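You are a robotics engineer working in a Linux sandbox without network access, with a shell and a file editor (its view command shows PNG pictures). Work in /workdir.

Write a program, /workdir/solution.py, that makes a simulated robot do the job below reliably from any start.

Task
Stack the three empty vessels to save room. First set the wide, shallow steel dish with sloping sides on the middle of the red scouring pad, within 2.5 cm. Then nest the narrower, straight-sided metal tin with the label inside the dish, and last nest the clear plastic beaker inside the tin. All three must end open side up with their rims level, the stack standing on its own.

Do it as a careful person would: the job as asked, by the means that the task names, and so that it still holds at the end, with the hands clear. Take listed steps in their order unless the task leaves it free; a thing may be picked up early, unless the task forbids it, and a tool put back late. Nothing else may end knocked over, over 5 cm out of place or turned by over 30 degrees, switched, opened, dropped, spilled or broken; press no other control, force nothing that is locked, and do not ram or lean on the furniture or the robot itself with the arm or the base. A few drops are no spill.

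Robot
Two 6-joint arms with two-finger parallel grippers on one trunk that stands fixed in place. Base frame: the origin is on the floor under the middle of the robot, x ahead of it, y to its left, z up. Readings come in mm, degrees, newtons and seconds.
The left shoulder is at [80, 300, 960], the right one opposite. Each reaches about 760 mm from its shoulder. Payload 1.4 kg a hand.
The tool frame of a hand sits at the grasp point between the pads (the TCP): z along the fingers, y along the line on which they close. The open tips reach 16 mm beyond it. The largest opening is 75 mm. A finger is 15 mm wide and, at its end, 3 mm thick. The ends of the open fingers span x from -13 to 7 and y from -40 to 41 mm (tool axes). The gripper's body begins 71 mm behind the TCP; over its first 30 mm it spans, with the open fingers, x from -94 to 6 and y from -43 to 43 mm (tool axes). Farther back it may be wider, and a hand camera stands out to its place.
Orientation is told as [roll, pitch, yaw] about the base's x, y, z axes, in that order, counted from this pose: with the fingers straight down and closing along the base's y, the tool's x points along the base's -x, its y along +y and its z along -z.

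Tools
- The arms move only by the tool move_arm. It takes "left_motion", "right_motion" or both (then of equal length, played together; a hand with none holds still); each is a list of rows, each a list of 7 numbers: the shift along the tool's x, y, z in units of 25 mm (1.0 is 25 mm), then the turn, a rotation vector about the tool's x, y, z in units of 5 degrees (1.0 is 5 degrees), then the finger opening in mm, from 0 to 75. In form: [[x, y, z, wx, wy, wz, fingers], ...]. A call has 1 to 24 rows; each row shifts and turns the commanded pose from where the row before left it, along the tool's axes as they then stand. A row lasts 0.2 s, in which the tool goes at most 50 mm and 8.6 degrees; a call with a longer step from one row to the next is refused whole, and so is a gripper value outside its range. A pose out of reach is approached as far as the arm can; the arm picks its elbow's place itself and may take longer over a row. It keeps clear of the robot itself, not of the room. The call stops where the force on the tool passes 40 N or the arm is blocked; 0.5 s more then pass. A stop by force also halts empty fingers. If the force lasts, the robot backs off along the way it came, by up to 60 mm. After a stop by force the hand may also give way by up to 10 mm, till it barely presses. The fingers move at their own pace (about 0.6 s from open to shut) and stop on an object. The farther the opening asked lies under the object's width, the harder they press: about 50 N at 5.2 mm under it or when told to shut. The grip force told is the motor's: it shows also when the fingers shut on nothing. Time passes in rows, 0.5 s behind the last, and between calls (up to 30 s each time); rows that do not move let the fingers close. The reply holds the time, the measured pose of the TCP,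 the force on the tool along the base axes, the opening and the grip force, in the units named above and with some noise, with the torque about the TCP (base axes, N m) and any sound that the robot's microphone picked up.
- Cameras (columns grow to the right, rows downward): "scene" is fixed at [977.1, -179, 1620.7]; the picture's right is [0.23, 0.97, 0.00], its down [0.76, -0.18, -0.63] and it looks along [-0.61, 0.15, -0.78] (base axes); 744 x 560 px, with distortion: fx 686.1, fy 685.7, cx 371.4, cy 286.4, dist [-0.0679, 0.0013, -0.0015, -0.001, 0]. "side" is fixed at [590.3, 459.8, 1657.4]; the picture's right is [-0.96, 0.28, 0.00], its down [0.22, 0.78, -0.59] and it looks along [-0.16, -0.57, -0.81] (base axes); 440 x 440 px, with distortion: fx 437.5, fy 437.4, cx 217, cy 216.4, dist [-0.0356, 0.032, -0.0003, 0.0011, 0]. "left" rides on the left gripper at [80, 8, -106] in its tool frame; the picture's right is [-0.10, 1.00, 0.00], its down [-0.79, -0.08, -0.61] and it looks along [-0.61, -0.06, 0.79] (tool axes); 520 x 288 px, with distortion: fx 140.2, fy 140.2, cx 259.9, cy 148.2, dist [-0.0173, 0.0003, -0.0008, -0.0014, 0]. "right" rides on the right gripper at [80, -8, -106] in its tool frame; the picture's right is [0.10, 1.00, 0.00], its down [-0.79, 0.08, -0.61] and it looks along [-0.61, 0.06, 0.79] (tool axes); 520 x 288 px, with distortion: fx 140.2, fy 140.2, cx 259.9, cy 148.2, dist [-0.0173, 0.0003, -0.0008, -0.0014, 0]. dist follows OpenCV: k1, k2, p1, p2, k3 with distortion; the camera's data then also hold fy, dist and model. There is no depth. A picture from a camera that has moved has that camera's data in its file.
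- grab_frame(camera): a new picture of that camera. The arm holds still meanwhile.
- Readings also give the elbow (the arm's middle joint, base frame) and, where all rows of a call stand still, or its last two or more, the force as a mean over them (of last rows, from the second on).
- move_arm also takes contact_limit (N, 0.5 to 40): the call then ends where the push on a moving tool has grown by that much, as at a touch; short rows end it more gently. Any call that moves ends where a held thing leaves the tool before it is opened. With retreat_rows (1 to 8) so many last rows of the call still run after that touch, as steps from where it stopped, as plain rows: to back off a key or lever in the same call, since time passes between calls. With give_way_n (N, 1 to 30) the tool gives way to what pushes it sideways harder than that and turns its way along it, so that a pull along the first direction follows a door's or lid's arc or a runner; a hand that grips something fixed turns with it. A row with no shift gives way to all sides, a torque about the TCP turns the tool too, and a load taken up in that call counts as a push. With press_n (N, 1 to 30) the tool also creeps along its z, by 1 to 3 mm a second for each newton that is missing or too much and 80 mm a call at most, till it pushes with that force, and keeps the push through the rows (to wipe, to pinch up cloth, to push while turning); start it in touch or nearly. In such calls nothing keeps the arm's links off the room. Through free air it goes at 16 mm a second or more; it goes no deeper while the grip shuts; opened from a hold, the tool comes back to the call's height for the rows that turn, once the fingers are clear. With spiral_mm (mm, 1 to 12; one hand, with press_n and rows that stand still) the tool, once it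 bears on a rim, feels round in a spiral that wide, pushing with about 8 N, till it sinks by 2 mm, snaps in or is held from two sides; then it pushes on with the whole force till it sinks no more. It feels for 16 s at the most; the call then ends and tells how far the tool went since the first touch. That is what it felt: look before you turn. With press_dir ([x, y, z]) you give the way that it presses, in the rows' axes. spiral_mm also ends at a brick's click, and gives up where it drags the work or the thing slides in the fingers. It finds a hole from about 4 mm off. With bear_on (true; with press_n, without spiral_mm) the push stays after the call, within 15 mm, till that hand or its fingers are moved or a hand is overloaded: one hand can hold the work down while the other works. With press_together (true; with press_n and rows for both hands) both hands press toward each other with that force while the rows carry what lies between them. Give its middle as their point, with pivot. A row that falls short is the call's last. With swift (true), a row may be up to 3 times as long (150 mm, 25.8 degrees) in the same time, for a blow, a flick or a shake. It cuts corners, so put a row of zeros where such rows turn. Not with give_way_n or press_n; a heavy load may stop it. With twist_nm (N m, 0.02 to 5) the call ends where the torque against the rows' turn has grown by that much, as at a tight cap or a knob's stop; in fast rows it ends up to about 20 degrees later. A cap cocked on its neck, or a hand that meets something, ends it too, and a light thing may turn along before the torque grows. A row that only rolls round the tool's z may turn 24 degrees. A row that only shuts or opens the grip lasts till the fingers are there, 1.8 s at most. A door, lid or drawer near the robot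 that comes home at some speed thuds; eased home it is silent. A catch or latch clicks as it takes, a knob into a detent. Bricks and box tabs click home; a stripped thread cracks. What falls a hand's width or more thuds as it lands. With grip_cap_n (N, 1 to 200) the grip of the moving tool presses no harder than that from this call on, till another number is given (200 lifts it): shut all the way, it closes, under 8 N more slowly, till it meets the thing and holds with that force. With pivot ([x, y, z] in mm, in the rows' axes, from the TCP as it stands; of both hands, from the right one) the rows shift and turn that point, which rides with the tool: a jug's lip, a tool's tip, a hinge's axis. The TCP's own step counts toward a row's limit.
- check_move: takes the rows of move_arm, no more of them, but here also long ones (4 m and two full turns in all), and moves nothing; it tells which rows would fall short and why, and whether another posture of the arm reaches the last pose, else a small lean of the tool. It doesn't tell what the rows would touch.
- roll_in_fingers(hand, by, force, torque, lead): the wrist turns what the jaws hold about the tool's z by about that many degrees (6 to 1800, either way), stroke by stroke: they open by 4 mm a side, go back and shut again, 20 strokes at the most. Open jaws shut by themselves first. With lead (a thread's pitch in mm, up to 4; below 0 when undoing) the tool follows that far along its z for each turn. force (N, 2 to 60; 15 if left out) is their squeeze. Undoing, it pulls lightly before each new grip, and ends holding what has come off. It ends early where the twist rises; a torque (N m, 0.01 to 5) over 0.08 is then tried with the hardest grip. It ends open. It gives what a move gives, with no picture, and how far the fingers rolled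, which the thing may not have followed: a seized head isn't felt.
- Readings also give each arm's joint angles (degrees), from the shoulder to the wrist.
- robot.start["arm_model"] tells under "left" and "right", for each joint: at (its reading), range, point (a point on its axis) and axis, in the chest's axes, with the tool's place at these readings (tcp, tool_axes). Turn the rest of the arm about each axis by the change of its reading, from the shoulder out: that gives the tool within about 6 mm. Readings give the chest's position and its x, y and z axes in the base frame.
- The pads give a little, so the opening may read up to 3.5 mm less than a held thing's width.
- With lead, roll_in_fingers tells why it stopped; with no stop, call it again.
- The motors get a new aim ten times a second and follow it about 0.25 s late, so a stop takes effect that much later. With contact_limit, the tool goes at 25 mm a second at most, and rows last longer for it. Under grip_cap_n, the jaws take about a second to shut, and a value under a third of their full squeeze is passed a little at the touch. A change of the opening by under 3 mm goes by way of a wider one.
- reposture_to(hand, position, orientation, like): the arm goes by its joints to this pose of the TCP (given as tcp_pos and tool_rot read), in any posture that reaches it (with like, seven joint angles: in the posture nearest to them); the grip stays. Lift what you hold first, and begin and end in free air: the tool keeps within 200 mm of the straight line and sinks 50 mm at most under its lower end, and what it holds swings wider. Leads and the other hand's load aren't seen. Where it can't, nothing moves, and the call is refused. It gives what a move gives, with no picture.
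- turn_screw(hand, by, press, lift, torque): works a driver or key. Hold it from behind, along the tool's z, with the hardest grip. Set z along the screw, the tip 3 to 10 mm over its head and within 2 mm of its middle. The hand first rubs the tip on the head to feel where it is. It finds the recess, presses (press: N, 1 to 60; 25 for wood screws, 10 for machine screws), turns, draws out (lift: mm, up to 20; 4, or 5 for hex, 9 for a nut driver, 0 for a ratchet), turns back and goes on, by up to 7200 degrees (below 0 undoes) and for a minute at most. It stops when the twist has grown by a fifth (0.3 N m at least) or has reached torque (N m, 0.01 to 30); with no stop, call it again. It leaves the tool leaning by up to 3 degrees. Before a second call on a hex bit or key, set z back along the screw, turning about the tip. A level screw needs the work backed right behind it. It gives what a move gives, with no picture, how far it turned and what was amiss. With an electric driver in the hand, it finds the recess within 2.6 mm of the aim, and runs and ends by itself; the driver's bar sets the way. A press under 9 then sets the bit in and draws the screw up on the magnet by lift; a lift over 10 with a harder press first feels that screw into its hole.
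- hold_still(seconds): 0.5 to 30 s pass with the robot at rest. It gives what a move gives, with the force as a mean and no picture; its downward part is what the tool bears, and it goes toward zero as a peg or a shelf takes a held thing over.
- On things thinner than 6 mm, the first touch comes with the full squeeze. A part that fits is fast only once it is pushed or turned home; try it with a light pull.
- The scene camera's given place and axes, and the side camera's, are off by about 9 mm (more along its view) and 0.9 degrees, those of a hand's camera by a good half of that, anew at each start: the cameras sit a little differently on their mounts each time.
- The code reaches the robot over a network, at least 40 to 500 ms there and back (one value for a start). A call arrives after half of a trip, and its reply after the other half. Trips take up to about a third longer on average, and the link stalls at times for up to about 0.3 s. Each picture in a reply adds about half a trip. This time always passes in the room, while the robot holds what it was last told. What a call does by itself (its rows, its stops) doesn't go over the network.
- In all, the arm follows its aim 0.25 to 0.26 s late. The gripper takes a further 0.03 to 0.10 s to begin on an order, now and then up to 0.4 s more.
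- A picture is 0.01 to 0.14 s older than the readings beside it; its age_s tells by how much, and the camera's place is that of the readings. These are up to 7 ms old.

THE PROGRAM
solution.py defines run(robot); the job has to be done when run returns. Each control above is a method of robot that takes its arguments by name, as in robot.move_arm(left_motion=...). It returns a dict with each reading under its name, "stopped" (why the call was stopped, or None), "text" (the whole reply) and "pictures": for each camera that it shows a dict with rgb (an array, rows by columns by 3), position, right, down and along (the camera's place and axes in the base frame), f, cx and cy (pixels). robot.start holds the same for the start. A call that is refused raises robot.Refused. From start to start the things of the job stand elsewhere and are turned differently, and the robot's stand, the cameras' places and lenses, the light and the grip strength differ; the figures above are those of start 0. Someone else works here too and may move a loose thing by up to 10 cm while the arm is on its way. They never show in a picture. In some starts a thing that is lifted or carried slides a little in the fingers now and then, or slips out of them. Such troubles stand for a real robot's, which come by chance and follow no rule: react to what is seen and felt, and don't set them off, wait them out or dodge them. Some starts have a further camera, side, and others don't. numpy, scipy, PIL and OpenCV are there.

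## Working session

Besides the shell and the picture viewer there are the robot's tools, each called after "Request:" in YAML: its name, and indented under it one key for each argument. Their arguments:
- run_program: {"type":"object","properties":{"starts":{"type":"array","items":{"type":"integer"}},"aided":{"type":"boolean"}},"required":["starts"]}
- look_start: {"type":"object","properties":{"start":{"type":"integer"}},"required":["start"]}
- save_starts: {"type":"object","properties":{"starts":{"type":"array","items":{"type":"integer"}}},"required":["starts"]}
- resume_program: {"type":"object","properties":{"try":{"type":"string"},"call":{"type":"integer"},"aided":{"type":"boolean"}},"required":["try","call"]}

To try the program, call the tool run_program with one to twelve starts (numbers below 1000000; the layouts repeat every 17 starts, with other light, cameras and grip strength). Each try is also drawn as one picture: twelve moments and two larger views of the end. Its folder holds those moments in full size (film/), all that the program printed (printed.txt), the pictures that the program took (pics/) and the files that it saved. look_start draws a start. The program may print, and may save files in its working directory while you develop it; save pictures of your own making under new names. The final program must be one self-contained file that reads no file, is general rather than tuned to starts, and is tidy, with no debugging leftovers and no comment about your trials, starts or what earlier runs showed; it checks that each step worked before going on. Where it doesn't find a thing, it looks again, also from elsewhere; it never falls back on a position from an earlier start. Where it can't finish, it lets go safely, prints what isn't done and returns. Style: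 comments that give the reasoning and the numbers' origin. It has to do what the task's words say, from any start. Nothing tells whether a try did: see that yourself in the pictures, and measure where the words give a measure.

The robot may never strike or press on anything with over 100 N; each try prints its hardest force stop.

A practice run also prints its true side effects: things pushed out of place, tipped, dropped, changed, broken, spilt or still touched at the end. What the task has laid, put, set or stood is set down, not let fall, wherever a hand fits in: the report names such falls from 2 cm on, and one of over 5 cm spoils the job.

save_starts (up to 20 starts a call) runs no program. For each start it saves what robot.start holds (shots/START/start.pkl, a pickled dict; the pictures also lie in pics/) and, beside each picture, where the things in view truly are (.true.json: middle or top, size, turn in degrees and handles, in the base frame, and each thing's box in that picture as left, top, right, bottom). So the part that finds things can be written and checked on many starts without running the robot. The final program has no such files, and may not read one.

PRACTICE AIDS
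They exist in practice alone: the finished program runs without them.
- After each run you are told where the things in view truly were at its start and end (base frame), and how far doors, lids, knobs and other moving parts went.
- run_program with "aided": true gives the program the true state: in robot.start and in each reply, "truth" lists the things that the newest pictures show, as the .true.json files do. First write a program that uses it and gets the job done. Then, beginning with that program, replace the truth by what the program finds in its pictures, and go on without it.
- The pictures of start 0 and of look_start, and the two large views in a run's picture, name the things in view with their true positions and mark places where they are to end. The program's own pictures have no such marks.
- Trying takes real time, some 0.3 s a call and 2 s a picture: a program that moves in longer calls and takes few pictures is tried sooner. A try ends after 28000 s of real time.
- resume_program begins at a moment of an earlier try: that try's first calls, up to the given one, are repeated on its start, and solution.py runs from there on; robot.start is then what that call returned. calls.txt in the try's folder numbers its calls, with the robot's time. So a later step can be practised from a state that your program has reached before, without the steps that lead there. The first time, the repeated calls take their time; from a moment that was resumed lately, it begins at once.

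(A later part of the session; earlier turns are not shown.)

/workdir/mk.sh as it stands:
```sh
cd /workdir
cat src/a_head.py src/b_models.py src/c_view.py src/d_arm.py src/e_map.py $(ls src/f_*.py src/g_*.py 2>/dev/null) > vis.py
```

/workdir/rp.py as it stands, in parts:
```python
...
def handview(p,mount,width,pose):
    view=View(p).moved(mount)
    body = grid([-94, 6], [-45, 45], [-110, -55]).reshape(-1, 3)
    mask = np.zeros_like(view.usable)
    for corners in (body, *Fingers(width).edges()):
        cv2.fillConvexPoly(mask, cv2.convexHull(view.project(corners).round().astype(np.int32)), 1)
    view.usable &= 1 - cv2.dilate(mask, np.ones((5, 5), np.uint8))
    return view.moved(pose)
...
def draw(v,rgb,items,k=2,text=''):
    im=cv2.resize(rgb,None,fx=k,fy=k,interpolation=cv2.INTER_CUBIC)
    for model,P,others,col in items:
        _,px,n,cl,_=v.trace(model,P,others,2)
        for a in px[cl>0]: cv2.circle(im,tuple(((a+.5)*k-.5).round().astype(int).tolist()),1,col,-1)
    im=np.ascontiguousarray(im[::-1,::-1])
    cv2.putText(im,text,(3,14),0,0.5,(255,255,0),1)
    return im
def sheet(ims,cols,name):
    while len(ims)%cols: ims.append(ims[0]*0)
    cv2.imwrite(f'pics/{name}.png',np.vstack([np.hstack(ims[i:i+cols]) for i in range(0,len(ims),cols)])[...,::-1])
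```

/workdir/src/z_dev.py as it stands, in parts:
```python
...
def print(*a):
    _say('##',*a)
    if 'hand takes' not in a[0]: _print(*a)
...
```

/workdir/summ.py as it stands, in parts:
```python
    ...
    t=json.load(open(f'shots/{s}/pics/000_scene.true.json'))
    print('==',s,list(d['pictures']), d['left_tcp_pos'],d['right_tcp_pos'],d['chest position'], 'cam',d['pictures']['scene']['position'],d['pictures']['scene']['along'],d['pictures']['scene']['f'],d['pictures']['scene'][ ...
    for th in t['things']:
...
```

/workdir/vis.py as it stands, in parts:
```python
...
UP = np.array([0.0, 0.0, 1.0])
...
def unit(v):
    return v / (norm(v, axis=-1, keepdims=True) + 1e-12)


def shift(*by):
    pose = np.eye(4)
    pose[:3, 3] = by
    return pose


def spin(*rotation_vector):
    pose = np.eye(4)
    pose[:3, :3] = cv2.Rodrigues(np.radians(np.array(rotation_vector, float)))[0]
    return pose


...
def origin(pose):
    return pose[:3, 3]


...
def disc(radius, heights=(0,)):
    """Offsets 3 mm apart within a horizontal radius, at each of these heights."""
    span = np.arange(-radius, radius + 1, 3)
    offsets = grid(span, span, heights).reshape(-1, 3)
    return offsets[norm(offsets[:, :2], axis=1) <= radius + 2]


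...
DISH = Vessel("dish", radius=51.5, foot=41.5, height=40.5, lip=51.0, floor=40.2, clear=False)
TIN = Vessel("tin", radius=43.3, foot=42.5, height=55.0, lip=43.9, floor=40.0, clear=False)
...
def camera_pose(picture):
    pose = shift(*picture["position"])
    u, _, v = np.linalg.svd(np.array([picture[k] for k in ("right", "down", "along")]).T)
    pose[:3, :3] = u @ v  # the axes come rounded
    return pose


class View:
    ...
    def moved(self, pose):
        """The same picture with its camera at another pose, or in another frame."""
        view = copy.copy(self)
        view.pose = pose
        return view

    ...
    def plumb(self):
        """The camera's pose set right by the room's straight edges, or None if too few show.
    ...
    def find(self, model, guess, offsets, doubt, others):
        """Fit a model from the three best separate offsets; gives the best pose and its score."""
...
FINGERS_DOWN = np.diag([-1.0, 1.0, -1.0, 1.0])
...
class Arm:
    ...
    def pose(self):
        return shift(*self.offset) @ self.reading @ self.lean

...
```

View /tmp/a.png

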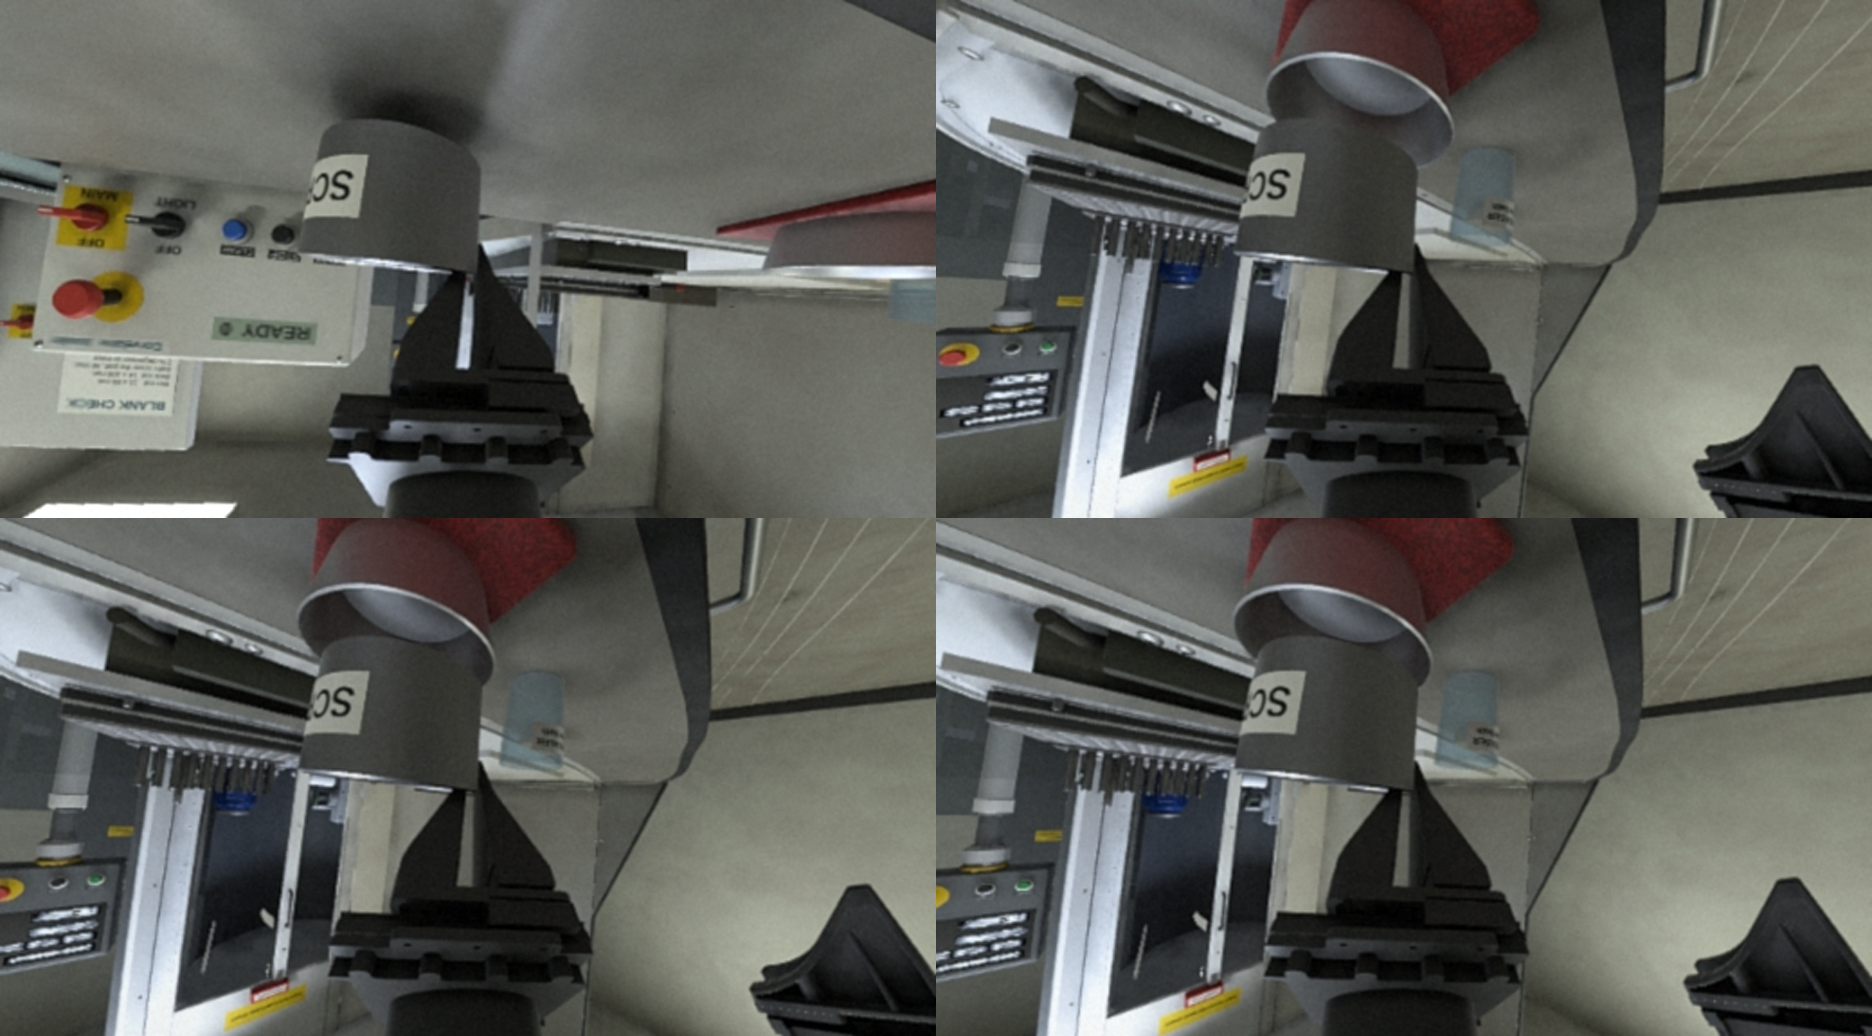

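```bash
cd /workdir && cat rp.py; cat src/b_models.py src/c_view.py; cat runs/022_start3009/pics/071_right.json
```

```text
import pickle,glob
from vis import *
NM={'dish':'weighing dish','tin':'scrap tin','beaker':'degreaser beaker','pad':'scouring pad','brush':'nail brush'}
M={m.name:m for m in (DISH,TIN,BEAKER,PAD,BRUSH)}
def log(run): return pickle.load(open(f'runs/{run}/log.pkl','rb'))
def pic(L,i):
    p=dict(L[i][2]);p['rgb']=cv2.imdecode(p['rgb'],cv2.IMREAD_COLOR);return p
def handview(p,mount,width,pose):
    view=View(p).moved(mount)
    body = grid([-94, 6], [-45, 45], [-110, -55]).reshape(-1, 3)
    mask = np.zeros_like(view.usable)
    for corners in (body, *Fingers(width).edges()):
        cv2.fillConvexPoly(mask, cv2.convexHull(view.project(corners).round().astype(np.int32)), 1)
    view.usable &= 1 - cv2.dilate(mask, np.ones((5, 5), np.uint8))
    return view.moved(pose)
def tpose(T,name):
    x=T[NM[name]];return shift(x['centre'][0],x['centre'][1],x['foot_top_z'][1])
def draw(v,rgb,items,k=2,text=''):
    im=cv2.resize(rgb,None,fx=k,fy=k,interpolation=cv2.INTER_CUBIC)
    for model,P,others,col in items:
        _,px,n,cl,_=v.trace(model,P,others,2)
        for a in px[cl>0]: cv2.circle(im,tuple(((a+.5)*k-.5).round().astype(int).tolist()),1,col,-1)
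    im=np.ascontiguousarray(im[::-1,::-1])
    cv2.putText(im,text,(3,14),0,0.5,(255,255,0),1)
    return im
def sheet(ims,cols,name):
    while len(ims)%cols: ims.append(ims[0]*0)
    cv2.imwrite(f'pics/{name}.png',np.vstack([np.hstack(ims[i:i+cols]) for i in range(0,len(ims),cols)])[...,::-1])
# -------------------------------------------------------------------- models
# A model's outline(eye) gives points on the edges that it shows to a camera at
# `eye`, their tangents (both in the model's frame), and how each point looks:
UNSEEN = 0
EDGE = 1   # a step of brightness or colour, of either sign
GLEAM = 2  # a thin bright line, as on a steel rim
BLUER = 3  # the border of clear plastic: whatever lies behind it looks bluer
REDDER = 4  # the border of the pad


@dataclass(frozen=True)
class Vessel:
    """An open cone; its frame lies in the middle of the rim, z up."""
    name: str
    radius: float  # outside, at the rim
    foot: float    # outside, at the bottom
    height: float
    lip: float     # along the middle of the rim
    floor: float   # inside, at the bottom
    clear: bool

    def outline(self, eye, density=1):
        eye = eye[..., None, :]
        high = eye[..., 2:]
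        near = unit(eye * [1, 1, 0])
        side = np.cross(UP, near)
        slope = (self.radius - self.foot) / self.height
        # The outer wall faces the eye within this angle to either side.
        facing = np.arccos(np.clip((self.radius + slope * high) / norm(eye[..., :2], axis=-1, keepdims=True), -1, 1))

        def ring(angle, radius, depth):
            c, s = np.cos(angle), np.sin(angle)
            return radius * (c * near + s * side) - depth * UP, c * side - s * near

        wall = (BLUER if self.clear else EDGE) * (facing > 0.3)
        parts = [(*ring(facing * evenly(14 * density), self.foot, self.height), wall)]
        for sign in (-1, 1):
            depth = self.height * (0.5 + 0.45 * evenly(8 * density))
            flank, _ = ring(sign * facing, self.radius - slope * depth, depth)
            parts.append((flank, unit(flank[..., -1:, :] - flank[..., :1, :]), wall))
        around = np.pi * evenly(32 * density)
        in_front = np.abs(around) < facing
        if self.clear:  # only its silhouette shows
            parts.append((*ring(around, self.lip, 0), BLUER * (in_front ^ (high > 0))))
        else:
            parts.append((*ring(around, self.lip, 0.5), GLEAM * (in_front | (high > 0))))
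            depth = self.height - 1.5
            bottom, tangents = ring(np.pi * evenly(16 * density), self.floor, depth)
            in_mouth = bottom + (eye - bottom) * depth / np.maximum(high + depth, 1)
            parts.append((bottom, tangents, EDGE * (high > 0) * (norm(in_mouth, axis=-1, keepdims=True) < self.lip - 4)))
        points, tangents, looks = (np.concatenate(x, -2) for x in zip(*(np.broadcast_arrays(*p) for p in parts)))
        return points, tangents, looks[..., 0]

    def hides(self, eye, points):
        """Whether the line of sight to each point crosses the wall or the bottom."""
        eye = eye[..., None, :]
        ray = points - eye
        slope = (self.radius - self.foot) / self.height
        start, growth = self.radius + slope * eye[..., 2], slope * ray[..., 2]
        a = (ray[..., :2] ** 2).sum(-1) - growth ** 2
        b = (ray * eye)[..., :2].sum(-1) - start * growth
        square = b * b - a * ((eye[..., :2] ** 2).sum(-1) - start ** 2)
        t = (1 - self.height - eye[..., 2]) / (ray[..., 2] + 1e-9)
        hidden = (t > 0) & (t < 1) & (norm((eye + t[..., None] * ray)[..., :2], axis=-1) < self.foot)
        for sign in (-1, 1):
            t = (sign * np.sqrt(np.abs(square)) - b) / (a + 1e-9)
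            z = eye[..., 2] + t * ray[..., 2]
            # 2 mm are added at both ends, since an edge blurs over its neighbours.
            hidden |= (square > 0) & (t > 0) & (t < 1) & (z < 2) & (z > -self.height - 2)
        return hidden


@dataclass(frozen=True)
class Nest:
    """A vessel together with the one that it stands in; the frame is the inner one's."""
    inner: Vessel
    outer: Vessel
    rise: float  # of the inner rim above the outer one

    def outline(self, eye, density=1):
        up = self.rise * UP
        points, tangents, looks = self.inner.outline(eye, density)
        inner = points, tangents, looks * ~self.outer.hides(eye + up, points + up)
        points, tangents, looks = self.outer.outline(eye + up, density)
        outer = points - up, tangents, looks * ~self.inner.hides(eye, points - up)
        return [np.concatenate(pair, axis) for *pair, axis in zip(inner, outer, (-2, -2, -1))]


def polyline(corners, spacing):
    """Points along straight edges, kept off the corners, and their tangents."""
    points, tangents = [], []
    for a, b in zip(corners[:-1], corners[1:]):
        count = int(np.ceil(norm(b - a) / spacing))
        points.append((a + b) / 2 + 0.45 * evenly(count) * (b - a))
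        tangents.append(np.tile(unit(b - a), (count, 1)))
    return np.concatenate(points), np.concatenate(tangents)


@dataclass(frozen=True)
class Block:
    """A box; its frame lies in the middle of its top, x along its length."""
    name: str
    length: float
    width: float
    height: float
    hue: tuple  # log(red / green) and log(green / blue), less those of the room

    @property
    def radius(self):
        return np.hypot(self.length, self.width) / 2

    def covers(self, points):
        return (np.abs(points[..., :2]) < [self.length / 2, self.width / 2]).all(-1)

    def outline(self, eye, density=1):
        corners = np.array([[1, 1, 0], [-1, 1, 0], [-1, -1, 0], [1, -1, 0], [1, 1, 0]])
        points, tangents = polyline(corners * [self.length, self.width, 0] / 2, 10 / density)
        # Where a side faces the eye, its lower edge borders on the counter.
        facing = ((eye[..., None, :] - points) * np.cross(tangents, UP)).sum(-1, keepdims=True) > 0
        points = points - facing * self.height * UP
        return points, np.broadcast_to(tangents, points.shape), np.full(points.shape[:-1], REDDER)


@dataclass(frozen=True)
class Fingers:
    """The two fingers as their own camera sees them, in the tool frame."""
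    opening: float

    # One finger, traced in hand pictures: up the inner edge and down the outer one.
    # y counts outward from the face of the pad.
    TRACE = np.array([[-35.3, 0, -25], [-13.8, 0, 8], [3, -1.9, 12],
                      [7, 2, 12], [7, 5.5, -10], [7, 18.4, -41], [7, 23.3, -55]])

    def edges(self):
        return [(self.TRACE + [0, self.opening / 2, 0]) * [1, sign, 1] for sign in (-1, 1)]

    def outline(self, eye, density=1):
        lines = [polyline(part, 4 / density) for edge in self.edges() for part in (edge[:3], edge[3:])]
        points, tangents = (np.concatenate(x) for x in zip(*lines))
        points = np.broadcast_to(points, eye.shape[:-1] + points.shape)
        return points, np.broadcast_to(tangents, points.shape), np.full(points.shape[:-1], EDGE)


# The sizes are measured; the inner ones are fitted to the edges in close pictures.
DISH = Vessel("dish", radius=51.5, foot=41.5, height=40.5, lip=51.0, floor=40.2, clear=False)
TIN = Vessel("tin", radius=43.3, foot=42.5, height=55.0, lip=43.9, floor=40.0, clear=False)
BEAKER = Vessel("beaker", radius=30.0, foot=26.3, height=85.0, lip=30.0, floor=25.5, clear=True)
# The tin is wider than the dish's bottom and rests on its sloping wall.
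NEST = Nest(TIN, DISH, rise=31.0)
# The pad measures 150 x 100 x 9, but its rounded edges make its silhouette that of a smaller box.
PAD = Block("pad", length=148.5, width=98.0, height=8.0, hue=(0.8, -0.05))
BRUSH = Block("brush", length=95.0, width=36.0, height=34.0, hue=(0.25, 0.3))
VESSELS = (DISH, TIN, BEAKER)


# -------------------------------------------------------------------- vision

# All of the counter that the arms can reach, in cells of 4 mm (3 pixels of a fixed camera).
AREA = grid(np.arange(380, 800, 4), np.arange(-640, 640, 4), [0])


def camera_pose(picture):
    pose = shift(*picture["position"])
    u, _, v = np.linalg.svd(np.array([picture[k] for k in ("right", "down", "along")]).T)
    pose[:3, :3] = u @ v  # the axes come rounded
    return pose


class View:
    """A picture, its camera, and the search for models in it by their edges.

    Steel mirrors its surroundings and may be brighter or darker than the counter,
    so only the direction of its edges is judged. The beaker and the pad always
    differ in tint the same way, so for their borders the sign counts as well.
    """

    def __init__(self, picture):
        self.pose = camera_pose(picture)
        self.focal = np.array([picture["f"], picture.get("fy", picture["f"])])
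        self.middle = np.array([picture["cx"], picture["cy"]])
        self.distortion = picture.get("dist", np.zeros(5))
        self.size = np.array(picture["rgb"].shape[1::-1])
        self.usable = np.zeros(self.size[::-1], np.uint8)
        self.usable[3:-3, 3:-3] = 1
        # Logarithms turn lighting and colour cast into offsets; 20 tames the grain in the dark.
        red, green, blue = cv2.split(np.log(picture["rgb"].astype(np.float32) + 20))
        self.hues = cv2.GaussianBlur(cv2.merge([red - green, green - blue]), (0, 0), 0.8)
        self.hues -= np.median(self.hues, axis=(0, 1))
        # Brightness, and the blue-green tint that sets off the beaker (and, reversed, the pad).
        layers = cv2.merge([cv2.GaussianBlur((red + green + blue) / 3, (0, 0), 0.6),
                            cv2.GaussianBlur(1.5 * ((green + blue) / 2 - red), (0, 0), 1.0)])
        self.brightness = layers[..., 0].copy()
        dx, dy = (cv2.Sobel(layers, cv2.CV_32F, *order, scale=1 / 8) for order in ((1, 0), (0, 1)))
        xx, yy, xy = (cv2.GaussianBlur((a * b).sum(2), (0, 0), 0.8) for a, b in ((dx, dx), (dy, dy), (dx, dy)))
        self.slopes = cv2.merge([xx + yy, xx - yy, 2 * xy])
        # The smoothest quarter of a picture shows its grain; an edge has to be 2.5 times as steep.
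        self.faint = 2.5 ** 2 * float(np.percentile(xx + yy, 25)) + 1e-6
        # Likewise for the slope of the tint alone; 0.006 is about one grey level a pixel.
        self.tints = cv2.merge([dx[..., 1], dy[..., 1]])
        self.pale = 2.5 ** 2 * float(np.percentile((self.tints ** 2).sum(2), 25)) + 0.006 ** 2

    def moved(self, pose):
        """The same picture with its camera at another pose, or in another frame."""
        view = copy.copy(self)
        view.pose = pose
        return view

    def project(self, points):
        seen = carry(inv(self.pose), points)
        # The clip keeps points beside and behind the camera out of the picture.
        x, y = (np.clip(seen[..., k] / np.maximum(seen[..., 2], 1e-3), -2.2, 2.2) for k in (0, 1))
        k1, k2, p1, p2, k3 = self.distortion
        r = x * x + y * y
        gain = np.clip(1 + r * (k1 + r * (k2 + r * k3)), 0.7, 1.3)
        return np.stack([x * gain + 2 * p1 * x * y + p2 * (r + 2 * x * x),
                         y * gain + 2 * p2 * x * y + p1 * (r + 2 * y * y)], -1) * self.focal + self.middle

    def rays(self, pixels):
        """The directions in which these pixels look."""
        flat = cv2.undistortPoints(((pixels - self.middle) / self.focal)[:, None], np.eye(3), np.array(self.distortion))
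        return np.c_[flat[:, 0], np.ones(len(pixels))] @ self.pose[:3, :3].T

    def plumb(self):
        """The camera's pose set right by the room's straight edges, or None if too few show.

        Most of them run along one of the room's three axes, and that axis lies
        in the plane which the edge spans with the camera.
        """
        grey = cv2.normalize(self.brightness, None, 0, 255, cv2.NORM_MINMAX, cv2.CV_8U)
        lines = cv2.createLineSegmentDetector().detect(grey)[0]
        ends = np.empty((0, 2, 2)) if lines is None else lines.reshape(-1, 2, 2).astype(float)
        lengths = norm(ends[:, 0] - ends[:, 1], axis=1)
        if (lengths > 12).sum() < 10:
            return None
        keep = (lengths > 12) & (self.sample(self.usable, ends.mean(1))[:, 0] > 0)
        planes = unit(np.cross(self.rays(ends[keep, 0]), self.rays(ends[keep, 1])))
        noise = np.radians(0.3 + 15 / lengths[keep])  # an end lies about a quarter of a pixel off
        span = np.arange(-9, 9.1, 1.5)
        turns = np.array([spin(*turn) for turn in grid(span, span, span).reshape(-1, 3)])
        misses = np.abs(turns[:, :3, :3] @ planes.T).min(1)
        turn = turns[(np.exp(-0.5 * (misses / (noise + 0.008)) ** 2) / noise).sum(1).argmax()]
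        for _ in range(6):
            turned = carry(turn, planes)
            axes = np.eye(3)[np.abs(turned).argmin(1)]
            miss, effect = (turned * axes).sum(1) / noise, np.cross(turned, axes) / noise[:, None]
            weighted = effect.T / (1 + (miss / 1.5) ** 2) ** 2
            doubt = inv(weighted @ effect + np.eye(3) / np.radians(5) ** 2)
            turn = spin(*np.degrees(-doubt @ weighted @ miss)) @ turn
        if np.degrees(np.sqrt(doubt[0, 0] + doubt[1, 1])) > 0.7:
            return None
        # The robot need not stand square to the room, so only the tilt is taken.
        return located(inv(levelled(turn)) @ turn @ self.pose, origin(self.pose))

    @staticmethod
    def sample(image, pixels):
        rows = pixels.reshape(-1, *pixels.shape[-2:]).astype(np.float32)
        return cv2.remap(image, rows, None, cv2.INTER_LINEAR).reshape(*pixels.shape[:-1], -1)

    def in_sight(self, points, pixels, others):
        clear = self.sample(self.usable, pixels)[..., 0] > 0
        for vessel, pose in others.items():
            if isinstance(vessel, Vessel) and not vessel.clear:
                clear &= ~vessel.hides(carry(inv(pose), origin(self.pose)), carry(inv(pose), points))
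        return clear

    def trace(self, model, pose, others, density=1, offsets=np.zeros(3)):
        """The outline's points, pixels and normals, which are in sight, and how many have to be.

        Less than 60 % of an outline is too little to go by, so the rest counts against it.
        """
        points, tangents, looks = model.outline(carry(inv(pose), origin(self.pose) - offsets), density)
        points = carry(pose, points) + offsets[..., None, :]
        pixels = self.project(points)
        normals = unit(self.project(points + tangents @ pose[:3, :3].T) - pixels)[..., ::-1] * [1, -1]
        normals *= np.sign(((pixels.mean(-2, keepdims=True) - pixels) * normals).sum(-1, keepdims=True))  # inward
        least = 0.6 * (looks > UNSEEN).sum(-1) + 1e-6
        looks = looks * self.in_sight(points, pixels, others)
        return points, pixels, normals, looks, np.maximum((looks > UNSEEN).sum(-1), least)

    def judge(self, strands, normals, looks):
        """How well the slope of the picture runs across the outline (-1 to 1), and how steep it is.

        The slope is the mean over `strands`, which are arrays of pixels side by side.
        """
        x, y = normals[..., 0], normals[..., 1]
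        if looks.max() in (BLUER, REDDER):
            # The pad's border is some 0.2 a pixel steep, and its speckles up to a fifth of that.
            sign, floor = (1, self.pale) if looks.max() == BLUER else (-1, 0.04 ** 2)
            slope = sign * np.mean([self.sample(self.tints, pixels) for pixels in strands], 0)
            inward = slope[..., 0] * x + slope[..., 1] * y
            return (inward / np.sqrt((slope ** 2).sum(-1) + floor)) ** 3, inward
        slope = np.mean([self.sample(self.slopes, pixels) for pixels in strands], 0)
        across = slope[..., 1] * (x * x - y * y) + slope[..., 2] * 2 * x * y  # less what runs along it
        return across / (slope[..., 0] + self.faint), slope[..., 0] + across

    def scan(self, model, pose, offsets, others):
        """How well the picture's edges run along the outline (-1 to 1), for each offset of the pose."""
        scores = []
        for some in np.array_split(offsets.reshape(-1, 3), offsets.size // 6000 + 1):
            _, pixels, normals, looks, needed = self.trace(model, pose, others, offsets=some)
            scores.append(((looks > UNSEEN) * self.judge([pixels], normals, looks)[0]).sum(-1) / needed)
        return np.concatenate(scores).reshape(offsets.shape[:-1])

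    def nearest_edges(self, pixels, normals, looks, reach):
        """For each pixel the way along its normal to the likeliest edge or gleam, and its quality."""
        ways = np.arange(-np.ceil(2 * reach + 3), np.ceil(2 * reach + 3) + 0.1, 0.5)
        normals = normals[:, None]
        strands = [pixels[:, None] + ways[:, None] * normals + k * normals[..., ::-1] * [1, -1] for k in (-1, 0, 1)]
        agreement, steepness = self.judge(strands, normals, looks)
        quality = np.clip(agreement, 0, 1) * (looks > UNSEEN)[:, None]
        # A gleam has two edges; its middle is where it outshines its surroundings most.
        brightness = np.mean([self.sample(self.brightness, pixels)[..., 0] for pixels in strands], 0)
        shine = np.exp(brightness - brightness.mean(1, keepdims=True))
        shine = cv2.GaussianBlur(shine, (9, 1), 1.4) - cv2.GaussianBlur(shine, (15, 1), 2.8)
        gleams = (looks == GLEAM)[:, None]
        quality *= np.where(gleams, np.clip(shine / (0.5 * self.faint ** 0.5), 0, 1), 1)
        strength = np.where(gleams, shine, cv2.GaussianBlur(steepness, (5, 1), 1.0))
        before, here, after = strength[:, :-2], strength[:, 1:-1], strength[:, 2:]
        quality = quality[:, 1:-1] * (here >= before) * (here > after)
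        # A parabola through three samples places the peak between them.
        ways = ways[1:-1] + 0.25 * np.clip((before - after) / np.minimum(before - 2 * here + after, -1e-12), -2, 2)
        best = np.arange(len(pixels)), (quality * np.exp(-0.5 * (ways / reach) ** 2)).argmax(1)
        return ways[best], quality[best]

    def fit(self, model, guess, doubt, others, pivot=None):
        """Draw a model's outline onto the edges; gives its pose and a score from 0 to 1.

        `doubt` holds the standard deviations of the guess: along the three axes,
        and about them through `pivot`.
        """
        pivot = origin(guess) if pivot is None else pivot
        stiffness = 1 / np.array(doubt, float) ** 2
        change = np.zeros(6)

        def changed():
            return shift(*pivot + change[:3]) @ spin(*change[3:]) @ shift(*-pivot) @ guess

        for reach in (3, 3, 2, 2, 1.5, 1, 1, 1):  # pixels; from catching to polishing
            points, pixels, normals, looks, needed = self.trace(model, changed(), others, density=2)
            way, quality = self.nearest_edges(pixels, normals, looks, reach)
            pull = np.stack([((self.project(points + 0.1 * e) - pixels) * normals).sum(1) / 0.1 for e in np.eye(3)], 1)
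            effect = np.c_[pull, np.radians(np.cross(points - pivot - change[:3], pull))]
            miss = way
            for _ in range(3):  # edges that do not agree with the rest lose their say
                weighted = effect.T * (quality / (1 + (miss / (0.6 * reach)) ** 2) ** 2)
                step = np.linalg.solve(weighted @ effect + np.diag(stiffness), weighted @ way - stiffness * change)
                miss = way - effect @ step
            change += step
        score = (quality * np.exp(-0.5 * (miss / 0.8) ** 2)).sum() / needed
        return changed(), score

    def find(self, model, guess, offsets, doubt, others):
        """Fit a model from the three best separate offsets; gives the best pose and its score."""
        scores = self.scan(model, guess, offsets, others)
        fits = []
        for _ in range(3):
            best = offsets[scores.argmax()]
            fits.append(self.fit(model, shift(*best) @ guess, doubt, others))
            scores[norm(offsets - best, axis=1) < 9] = -1
        return max(fits, key=lambda fit: fit[1])

    def spot(self, block, others):
        """Where on the counter the block's outline holds most of its colour, or None."""
        places = AREA[:, :, 0] + (COUNTER + block.height) * UP
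        pixels = self.project(places)
        hues = self.sample(self.hues, pixels)
        # At least half as saturated as the block, and within 25 degrees of its hue.
        along = hues @ unit(np.array(block.hue))
        coloured = (along > 0.5 * norm(block.hue)) & (along > 0.9 * norm(hues, axis=-1))
        votes = (np.where(coloured, 1, -0.3) * self.in_sight(places, pixels, others)).astype(np.float32)
        cell = norm(places[1, 0] - places[0, 0])
        span = cell * np.arange(-(block.radius // cell), block.radius // cell + 1)
        found = []
        for yaw in range(0, 180, 4):
            stamp = block.covers(carry(spin(0, 0, -yaw), grid(span, span, [0])[:, :, 0])).astype(np.float32)
            share = cv2.filter2D(votes, -1, stamp / stamp.sum(), borderType=cv2.BORDER_CONSTANT)
            found.append((share.max(), yaw, places.reshape(-1, 3)[share.argmax()]))
        share, yaw, place = max(found, key=lambda x: x[0])
        # With the dish on it, a third of the pad is left to see.
        return shift(*place) @ spin(0, 0, yaw) if share > 0.12 else None


{"position": [437.8, 19.7, 933.0], "right": [-0.7211, 0.6866, -0.093], "down": [-0.0889, 0.0414, 0.9952], "along": [0.6871, 0.7259, 0.0312], "f": 140.2, "cx": 259.9, "cy": 148.2, "fy": 140.2, "dist": [-0.0173, 0.0003, -0.0008, -0.0014, 0], "model": "radial", "age_s": 0.046}
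```

```bash
cd /workdir && cat > t_st.py <<'E'
import json,sys
from rp import *
run='022_start3009'
def load(n):
    p=json.load(open(f'runs/{run}/pics/{n}.json'));p['rgb']=cv2.imread(f'runs/{run}/pics/{n}.png')[...,::-1].copy();return p
p0=load('000_right')
import pickle
S=pickle.load(open('shots/0/start.pkl','rb'))
# mount as given
r=S['right_tool_rot'];rd=shift(*S['right_tcp_pos'])@spin(0,0,r[2])@spin(0,r[1],0)@spin(r[0],0,0)@FINGERS_DOWN
mount=inv(rd)@camera_pose(S['pictures']['right'])
ims=[]
for n in sys.argv[1:]:
    p=load(n+'_right');C=camera_pose(p);T=C@inv(mount)
    v=handview(p,mount,5,C)
    up=v.plumb();v=v.moved(up if up is not None else C)
    T=v.pose@inv(mount)
    tcp=origin(T)
    # tin: beside the hand
    best=None
    for side in(-1,1):
        g=shift(*(tcp+side*42*T[:3,1]+np.array([0,0,5])))
        q=v.find(TIN,g,disc(24,range(-20,21,4)),(6,6,6,5,5,5),{})
        if best is None or q[1]>best[1]:best=q
    tin=best[0]
    d=v.find(DISH,shift(*(origin(tin)-[0,0,72])),disc(30,range(-24,25,4)),(6,6,6,1,1,1),{TIN:tin})
    h=T[:3,2]*[1,1,0];h=unit(h);l=np.cross(UP,h)
    dd=origin(tin)-origin(d[0]);ft=dd-55*tin[:3,2]
    print(n,'plumb',up is not None,'tin',round(best[1],2),'dish',round(d[1],2),'rim off',np.round([dd@h,dd@l,dd[2]],1),'foot off',np.round([ft@h,ft@l,ft[2]],1),'tilt',np.round(np.degrees([tin[:3,2]@h,tin[:3,2]@l]),1),'tcp',tcp.round(),'dish',origin(d[0]).round())
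    ims.append(draw(v,p['rgb'],[(TIN,tin,{},(0,255,0)),(DISH,d[0],{TIN:tin},(255,255,0))],k=2,text=n))
sheet(ims,2,'stall')
E
ls runs/022_start3009/pics/*right.png | tr '\n' ' '; python t_st.py 066 069 071 114 117 122
```

```text
runs/022_start3009/pics/000_right.png runs/022_start3009/pics/010_right.png runs/022_start3009/pics/011_right.png runs/022_start3009/pics/054_right.png runs/022_start3009/pics/057_right.png runs/022_start3009/pics/063_right.png runs/022_start3009/pics/066_right.png runs/022_start3009/pics/069_right.png runs/022_start3009/pics/071_right.png runs/022_start3009/pics/095_right.png runs/022_start3009/pics/096_right.png runs/022_start3009/pics/103_right.png runs/022_start3009/pics/105_right.png runs/022_start3009/pics/112_right.png runs/022_start3009/pics/114_right.png runs/022_start3009/pics/117_right.png runs/022_start3009/pics/122_right.png runs/022_start3009/pics/125_right.png runs/022_start3009/pics/127_right.png runs/022_start3009/pics/129_right.png 066 plumb True tin 0.47 dish 0.73 rim off [-4.8 -8.  78.3] foot off [-3.8 -9.4 23.3] tilt [-1.1  1.4] tcp [530. 111. 935.] dish [560.  94. 862.]
069 plumb True tin 0.4 dish 0.71 rim off [-2.2  2.7 68.6] foot off [-1.2  2.4 13.7] tilt [-1.   0.3] tcp [527. 119. 925.] dish [561.  92. 861.]
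071 plumb True tin 0.45 dish 0.24 rim off [12.5 -9.4 56. ] foot off [  7.7 -12.9   1.3] tilt [5.  3.5] tcp [529. 118. 925.] dish [501. 172. 859.]
114 plumb True tin 0.47 dish 0.74 rim off [-5.3 -8.1 78.9] foot off [-4.5 -8.7 23.9] tilt [-0.8  0.7] tcp [542. 116. 935.] dish [570.  97. 862.]
117 plumb True tin 0.5 dish 0.69 rim off [-1.6  1.8 67.7] foot off [-0.4  1.8 12.7] tilt [-1.2 -0. ] tcp [539. 126. 924.] dish [570.  98. 862.]
122 plumb True tin 0.5 dish 0.69 rim off [-1.   2.3 69.1] foot off [-0.8  2.2 14.1] tilt [-0.2  0.1] tcp [540. 126. 926.] dish [571.  97. 863.]
```

View /workdir/pics/stall.png

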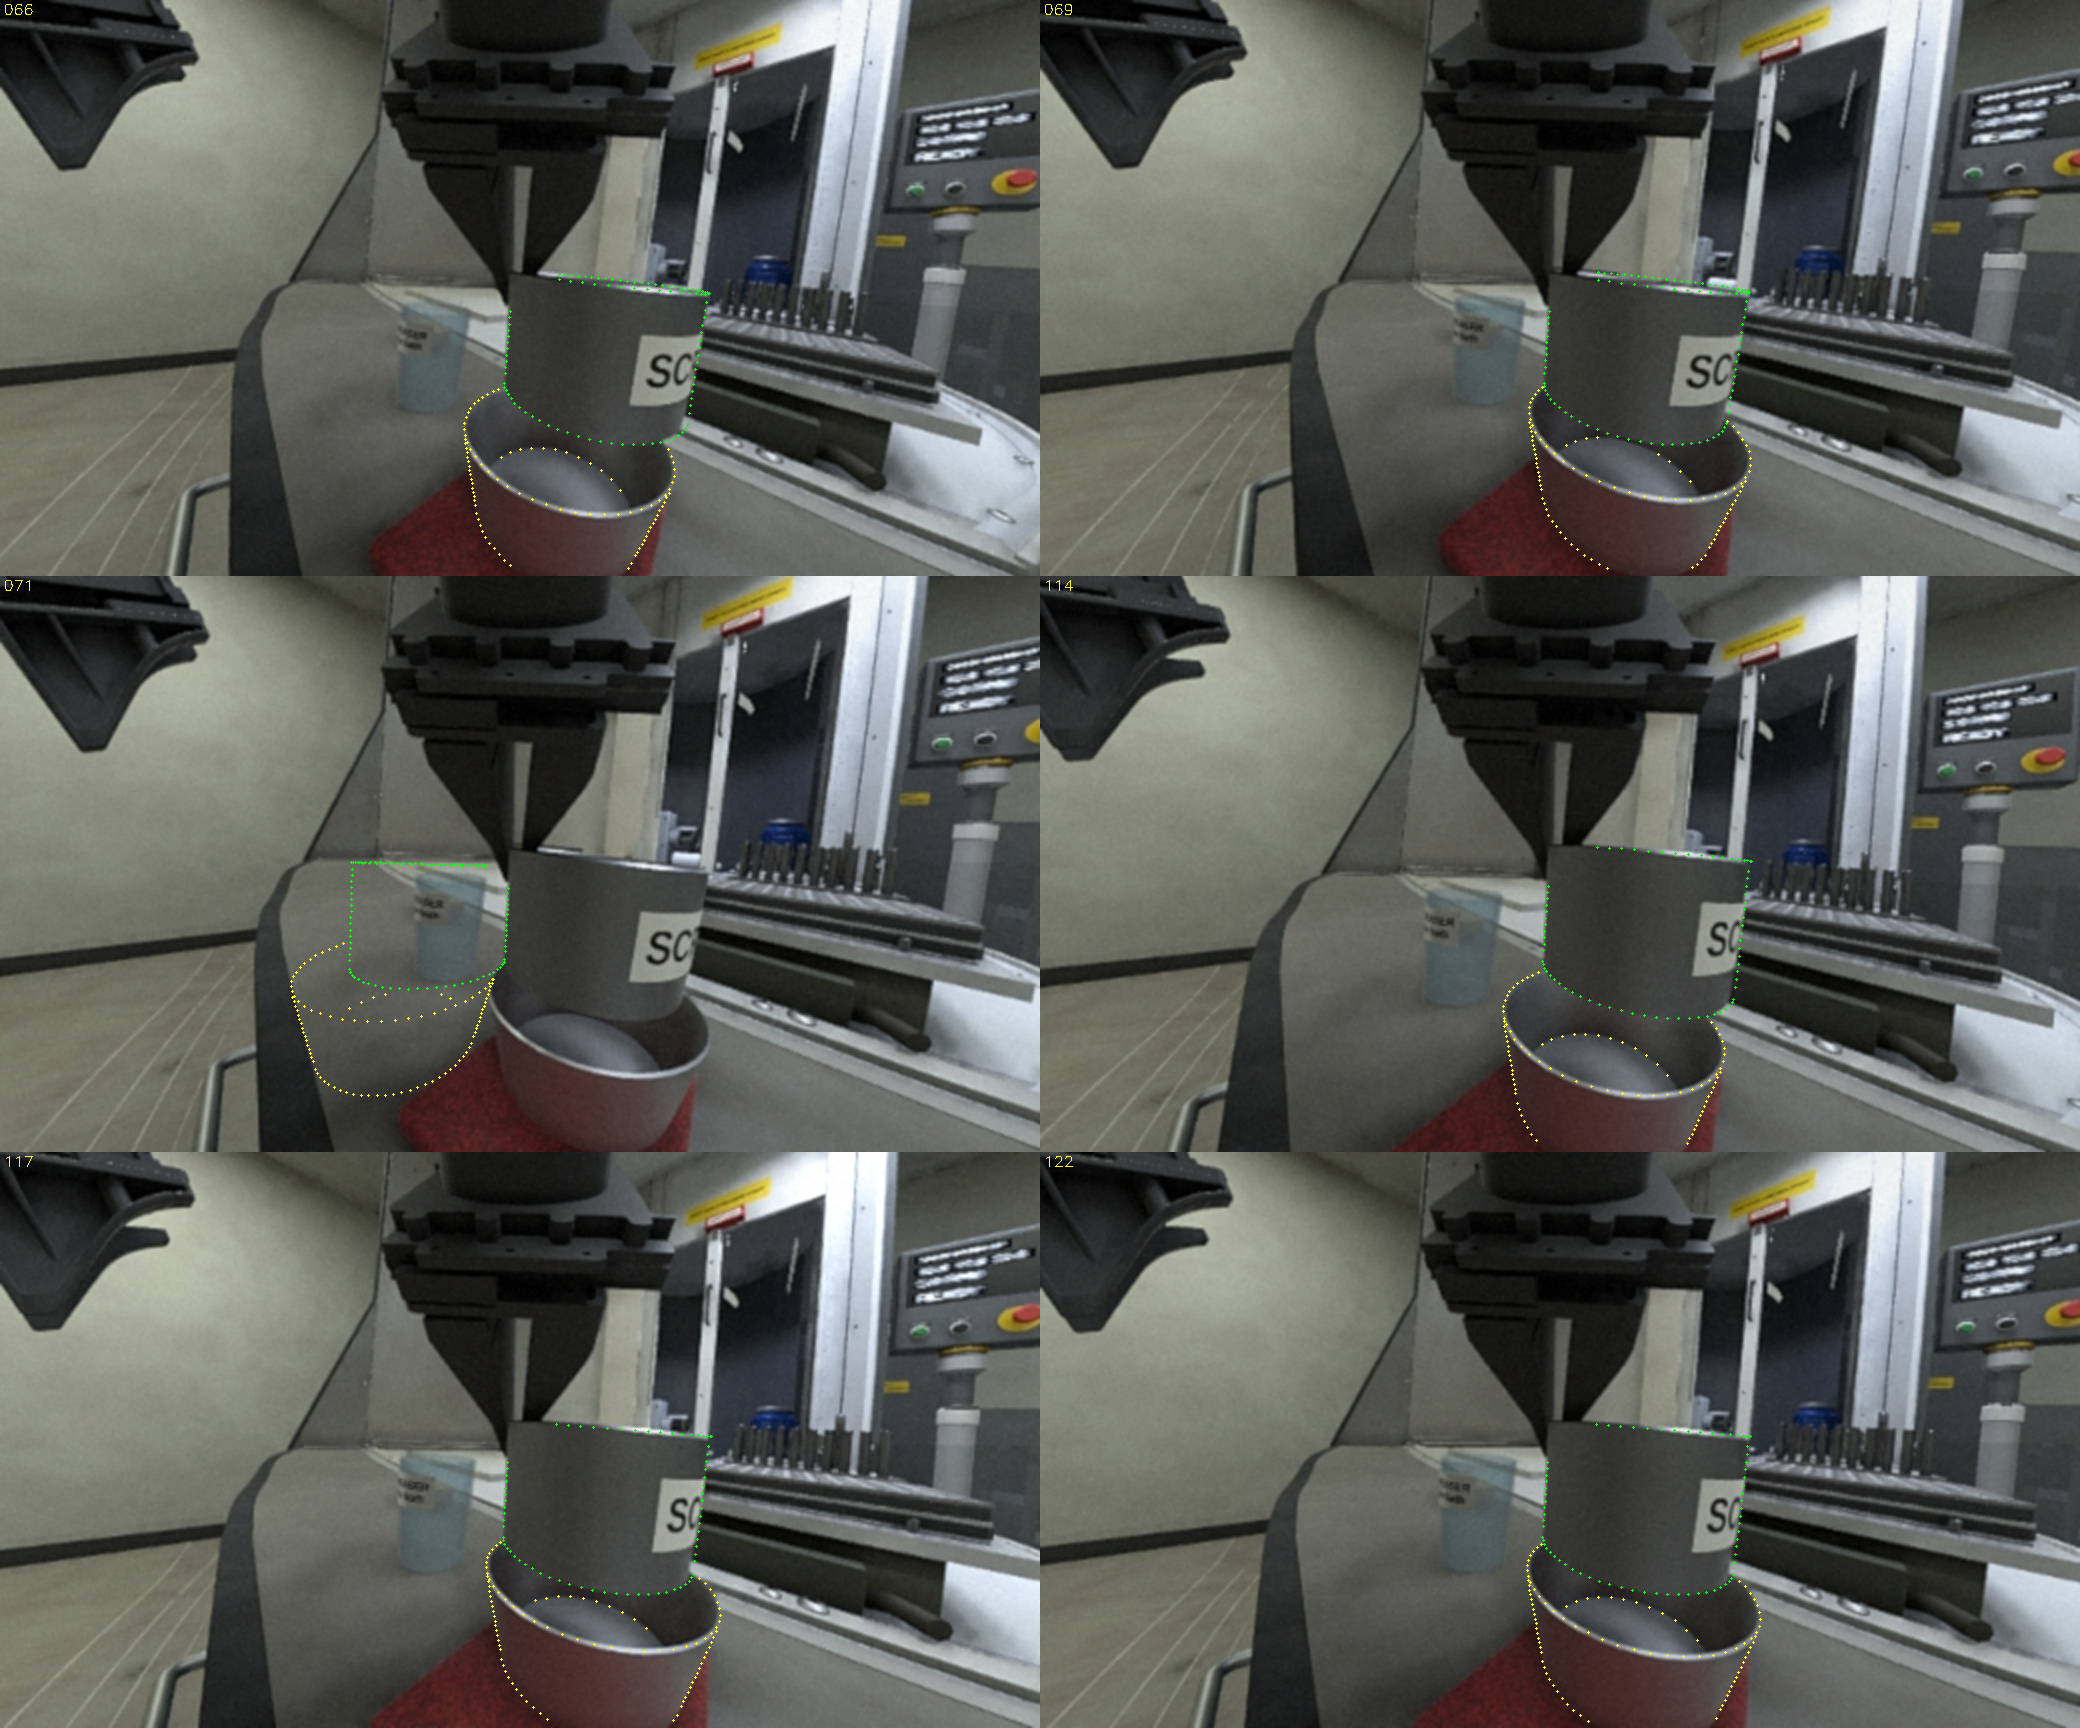

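```bash
cd /workdir && sed -i 's/for side in(-1,1):/for side in(-1,):/' t_st.py && python t_st.py 069 071 117 122 125 127 129; sed -n 40,56p runs/022_start3009/calls.txt; ls runs/022_start3009/film
```

```text
069 plumb True tin 0.4 dish 0.71 rim off [-2.2  2.7 68.6] foot off [-1.2  2.4 13.7] tilt [-1.   0.3] tcp [527. 119. 925.] dish [561.  92. 861.]
071 plumb True tin 0.43 dish 0.71 rim off [-0.1  0.9 67. ] foot off [-0.4  2.  12. ] tilt [ 0.4 -1.2] tcp [529. 118. 925.] dish [562.  91. 861.]
117 plumb True tin 0.5 dish 0.69 rim off [-1.6  1.8 67.7] foot off [-0.4  1.8 12.7] tilt [-1.2 -0. ] tcp [539. 126. 924.] dish [570.  98. 862.]
122 plumb True tin 0.5 dish 0.69 rim off [-1.   2.3 69.1] foot off [-0.8  2.2 14.1] tilt [-0.2  0.1] tcp [540. 126. 926.] dish [571.  97. 863.]
125 plumb True tin 0.53 dish 0.7 rim off [-0.9  2.4 68.5] foot off [-0.9  2.3 13.5] tilt [0.1 0. ] tcp [540. 126. 925.] dish [571.  97. 862.]
127 plumb True tin 0.52 dish 0.69 rim off [-1.3  2.4 68.5] foot off [-1.2  2.6 13.5] tilt [-0.1 -0.2] tcp [540. 125. 925.] dish [572.  96. 862.]
129 plumb True tin 0.51 dish 0.7 rim off [-1.9  1.5 68. ] foot off [-1.4  1.5 13. ] tilt [-0.5  0. ] tcp [541. 123. 924.] dish [572.  95. 862.]
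40 91.7 s grab_frame
41 106.2 s move_arm
42 106.3 s grab_frame
43 109.3 s move_arm
44 110.7 s move_arm
45 110.8 s grab_frame
46 112.5 s move_arm
47 114.6 s move_arm
48 116.0 s move_arm
49 117.8 s move_arm
50 118.0 s grab_frame
51 123.4 s move_arm
52 123.5 s grab_frame
53 125.6 s move_arm
54 127.0 s move_arm
55 127.2 s grab_frame
56 129.5 s move_arm
00_0s.png
01_18s.png
02_54s.png
03_78s.png
04_92s.png
05_123s.png
06_151s.png
07_173s.png
08_222s.png
09_265s.png
10_316s.png
11_335s.png
```

View /workdir/runs/022_start3009/film.png

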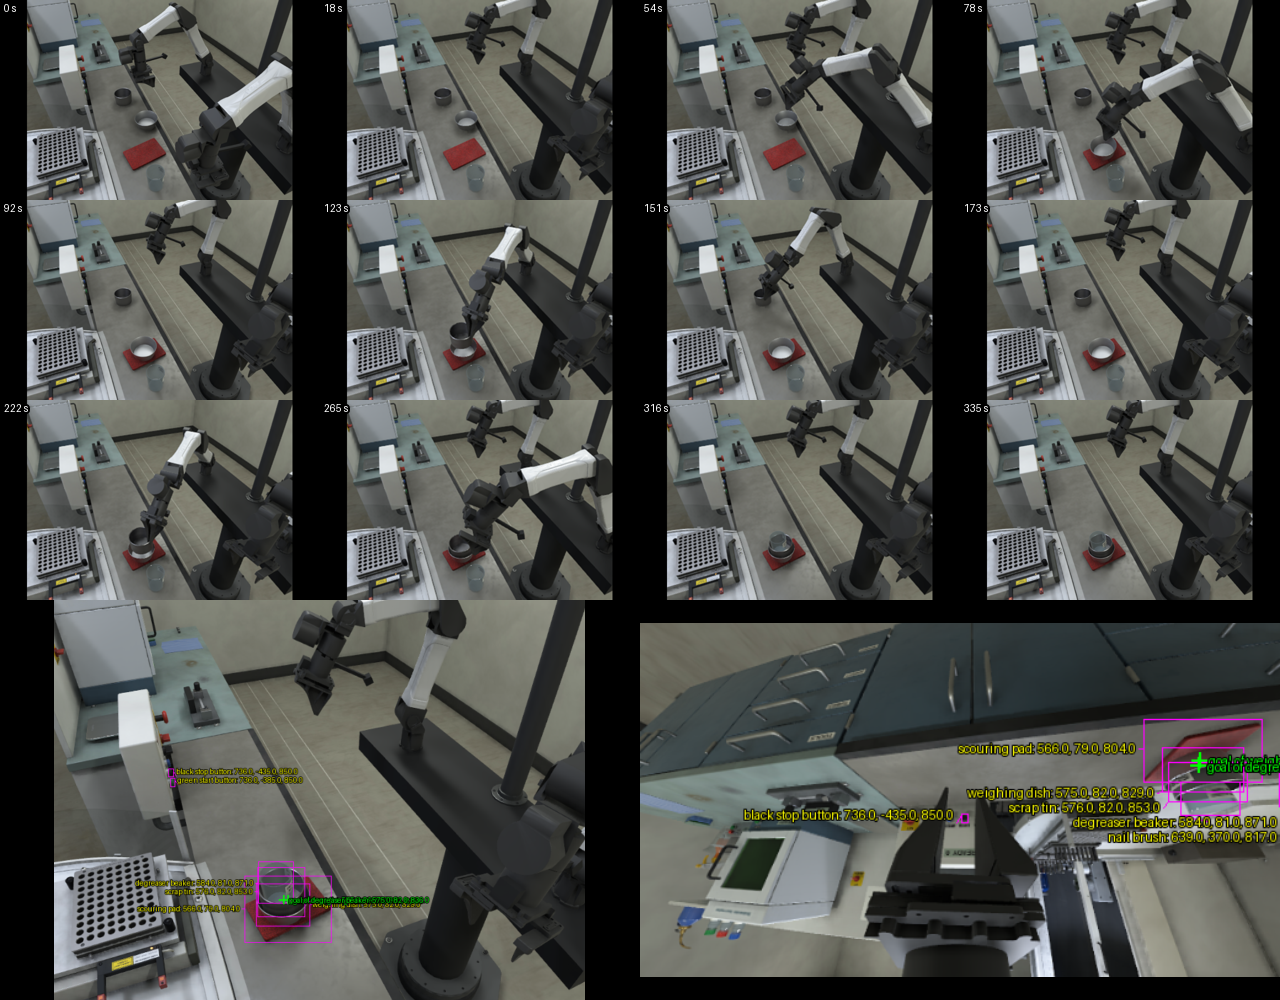

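```bash
cd /workdir && sh mk.sh && cp vis.py solution.py && python -c "import solution" && md5sum solution.py && grep -nE "truth|pickle|open\(|imwrite|np.save|TODO|debug" solution.py
```

```text
a9e4f88ad9534dd39de7802e6717ccb8  solution.py
```

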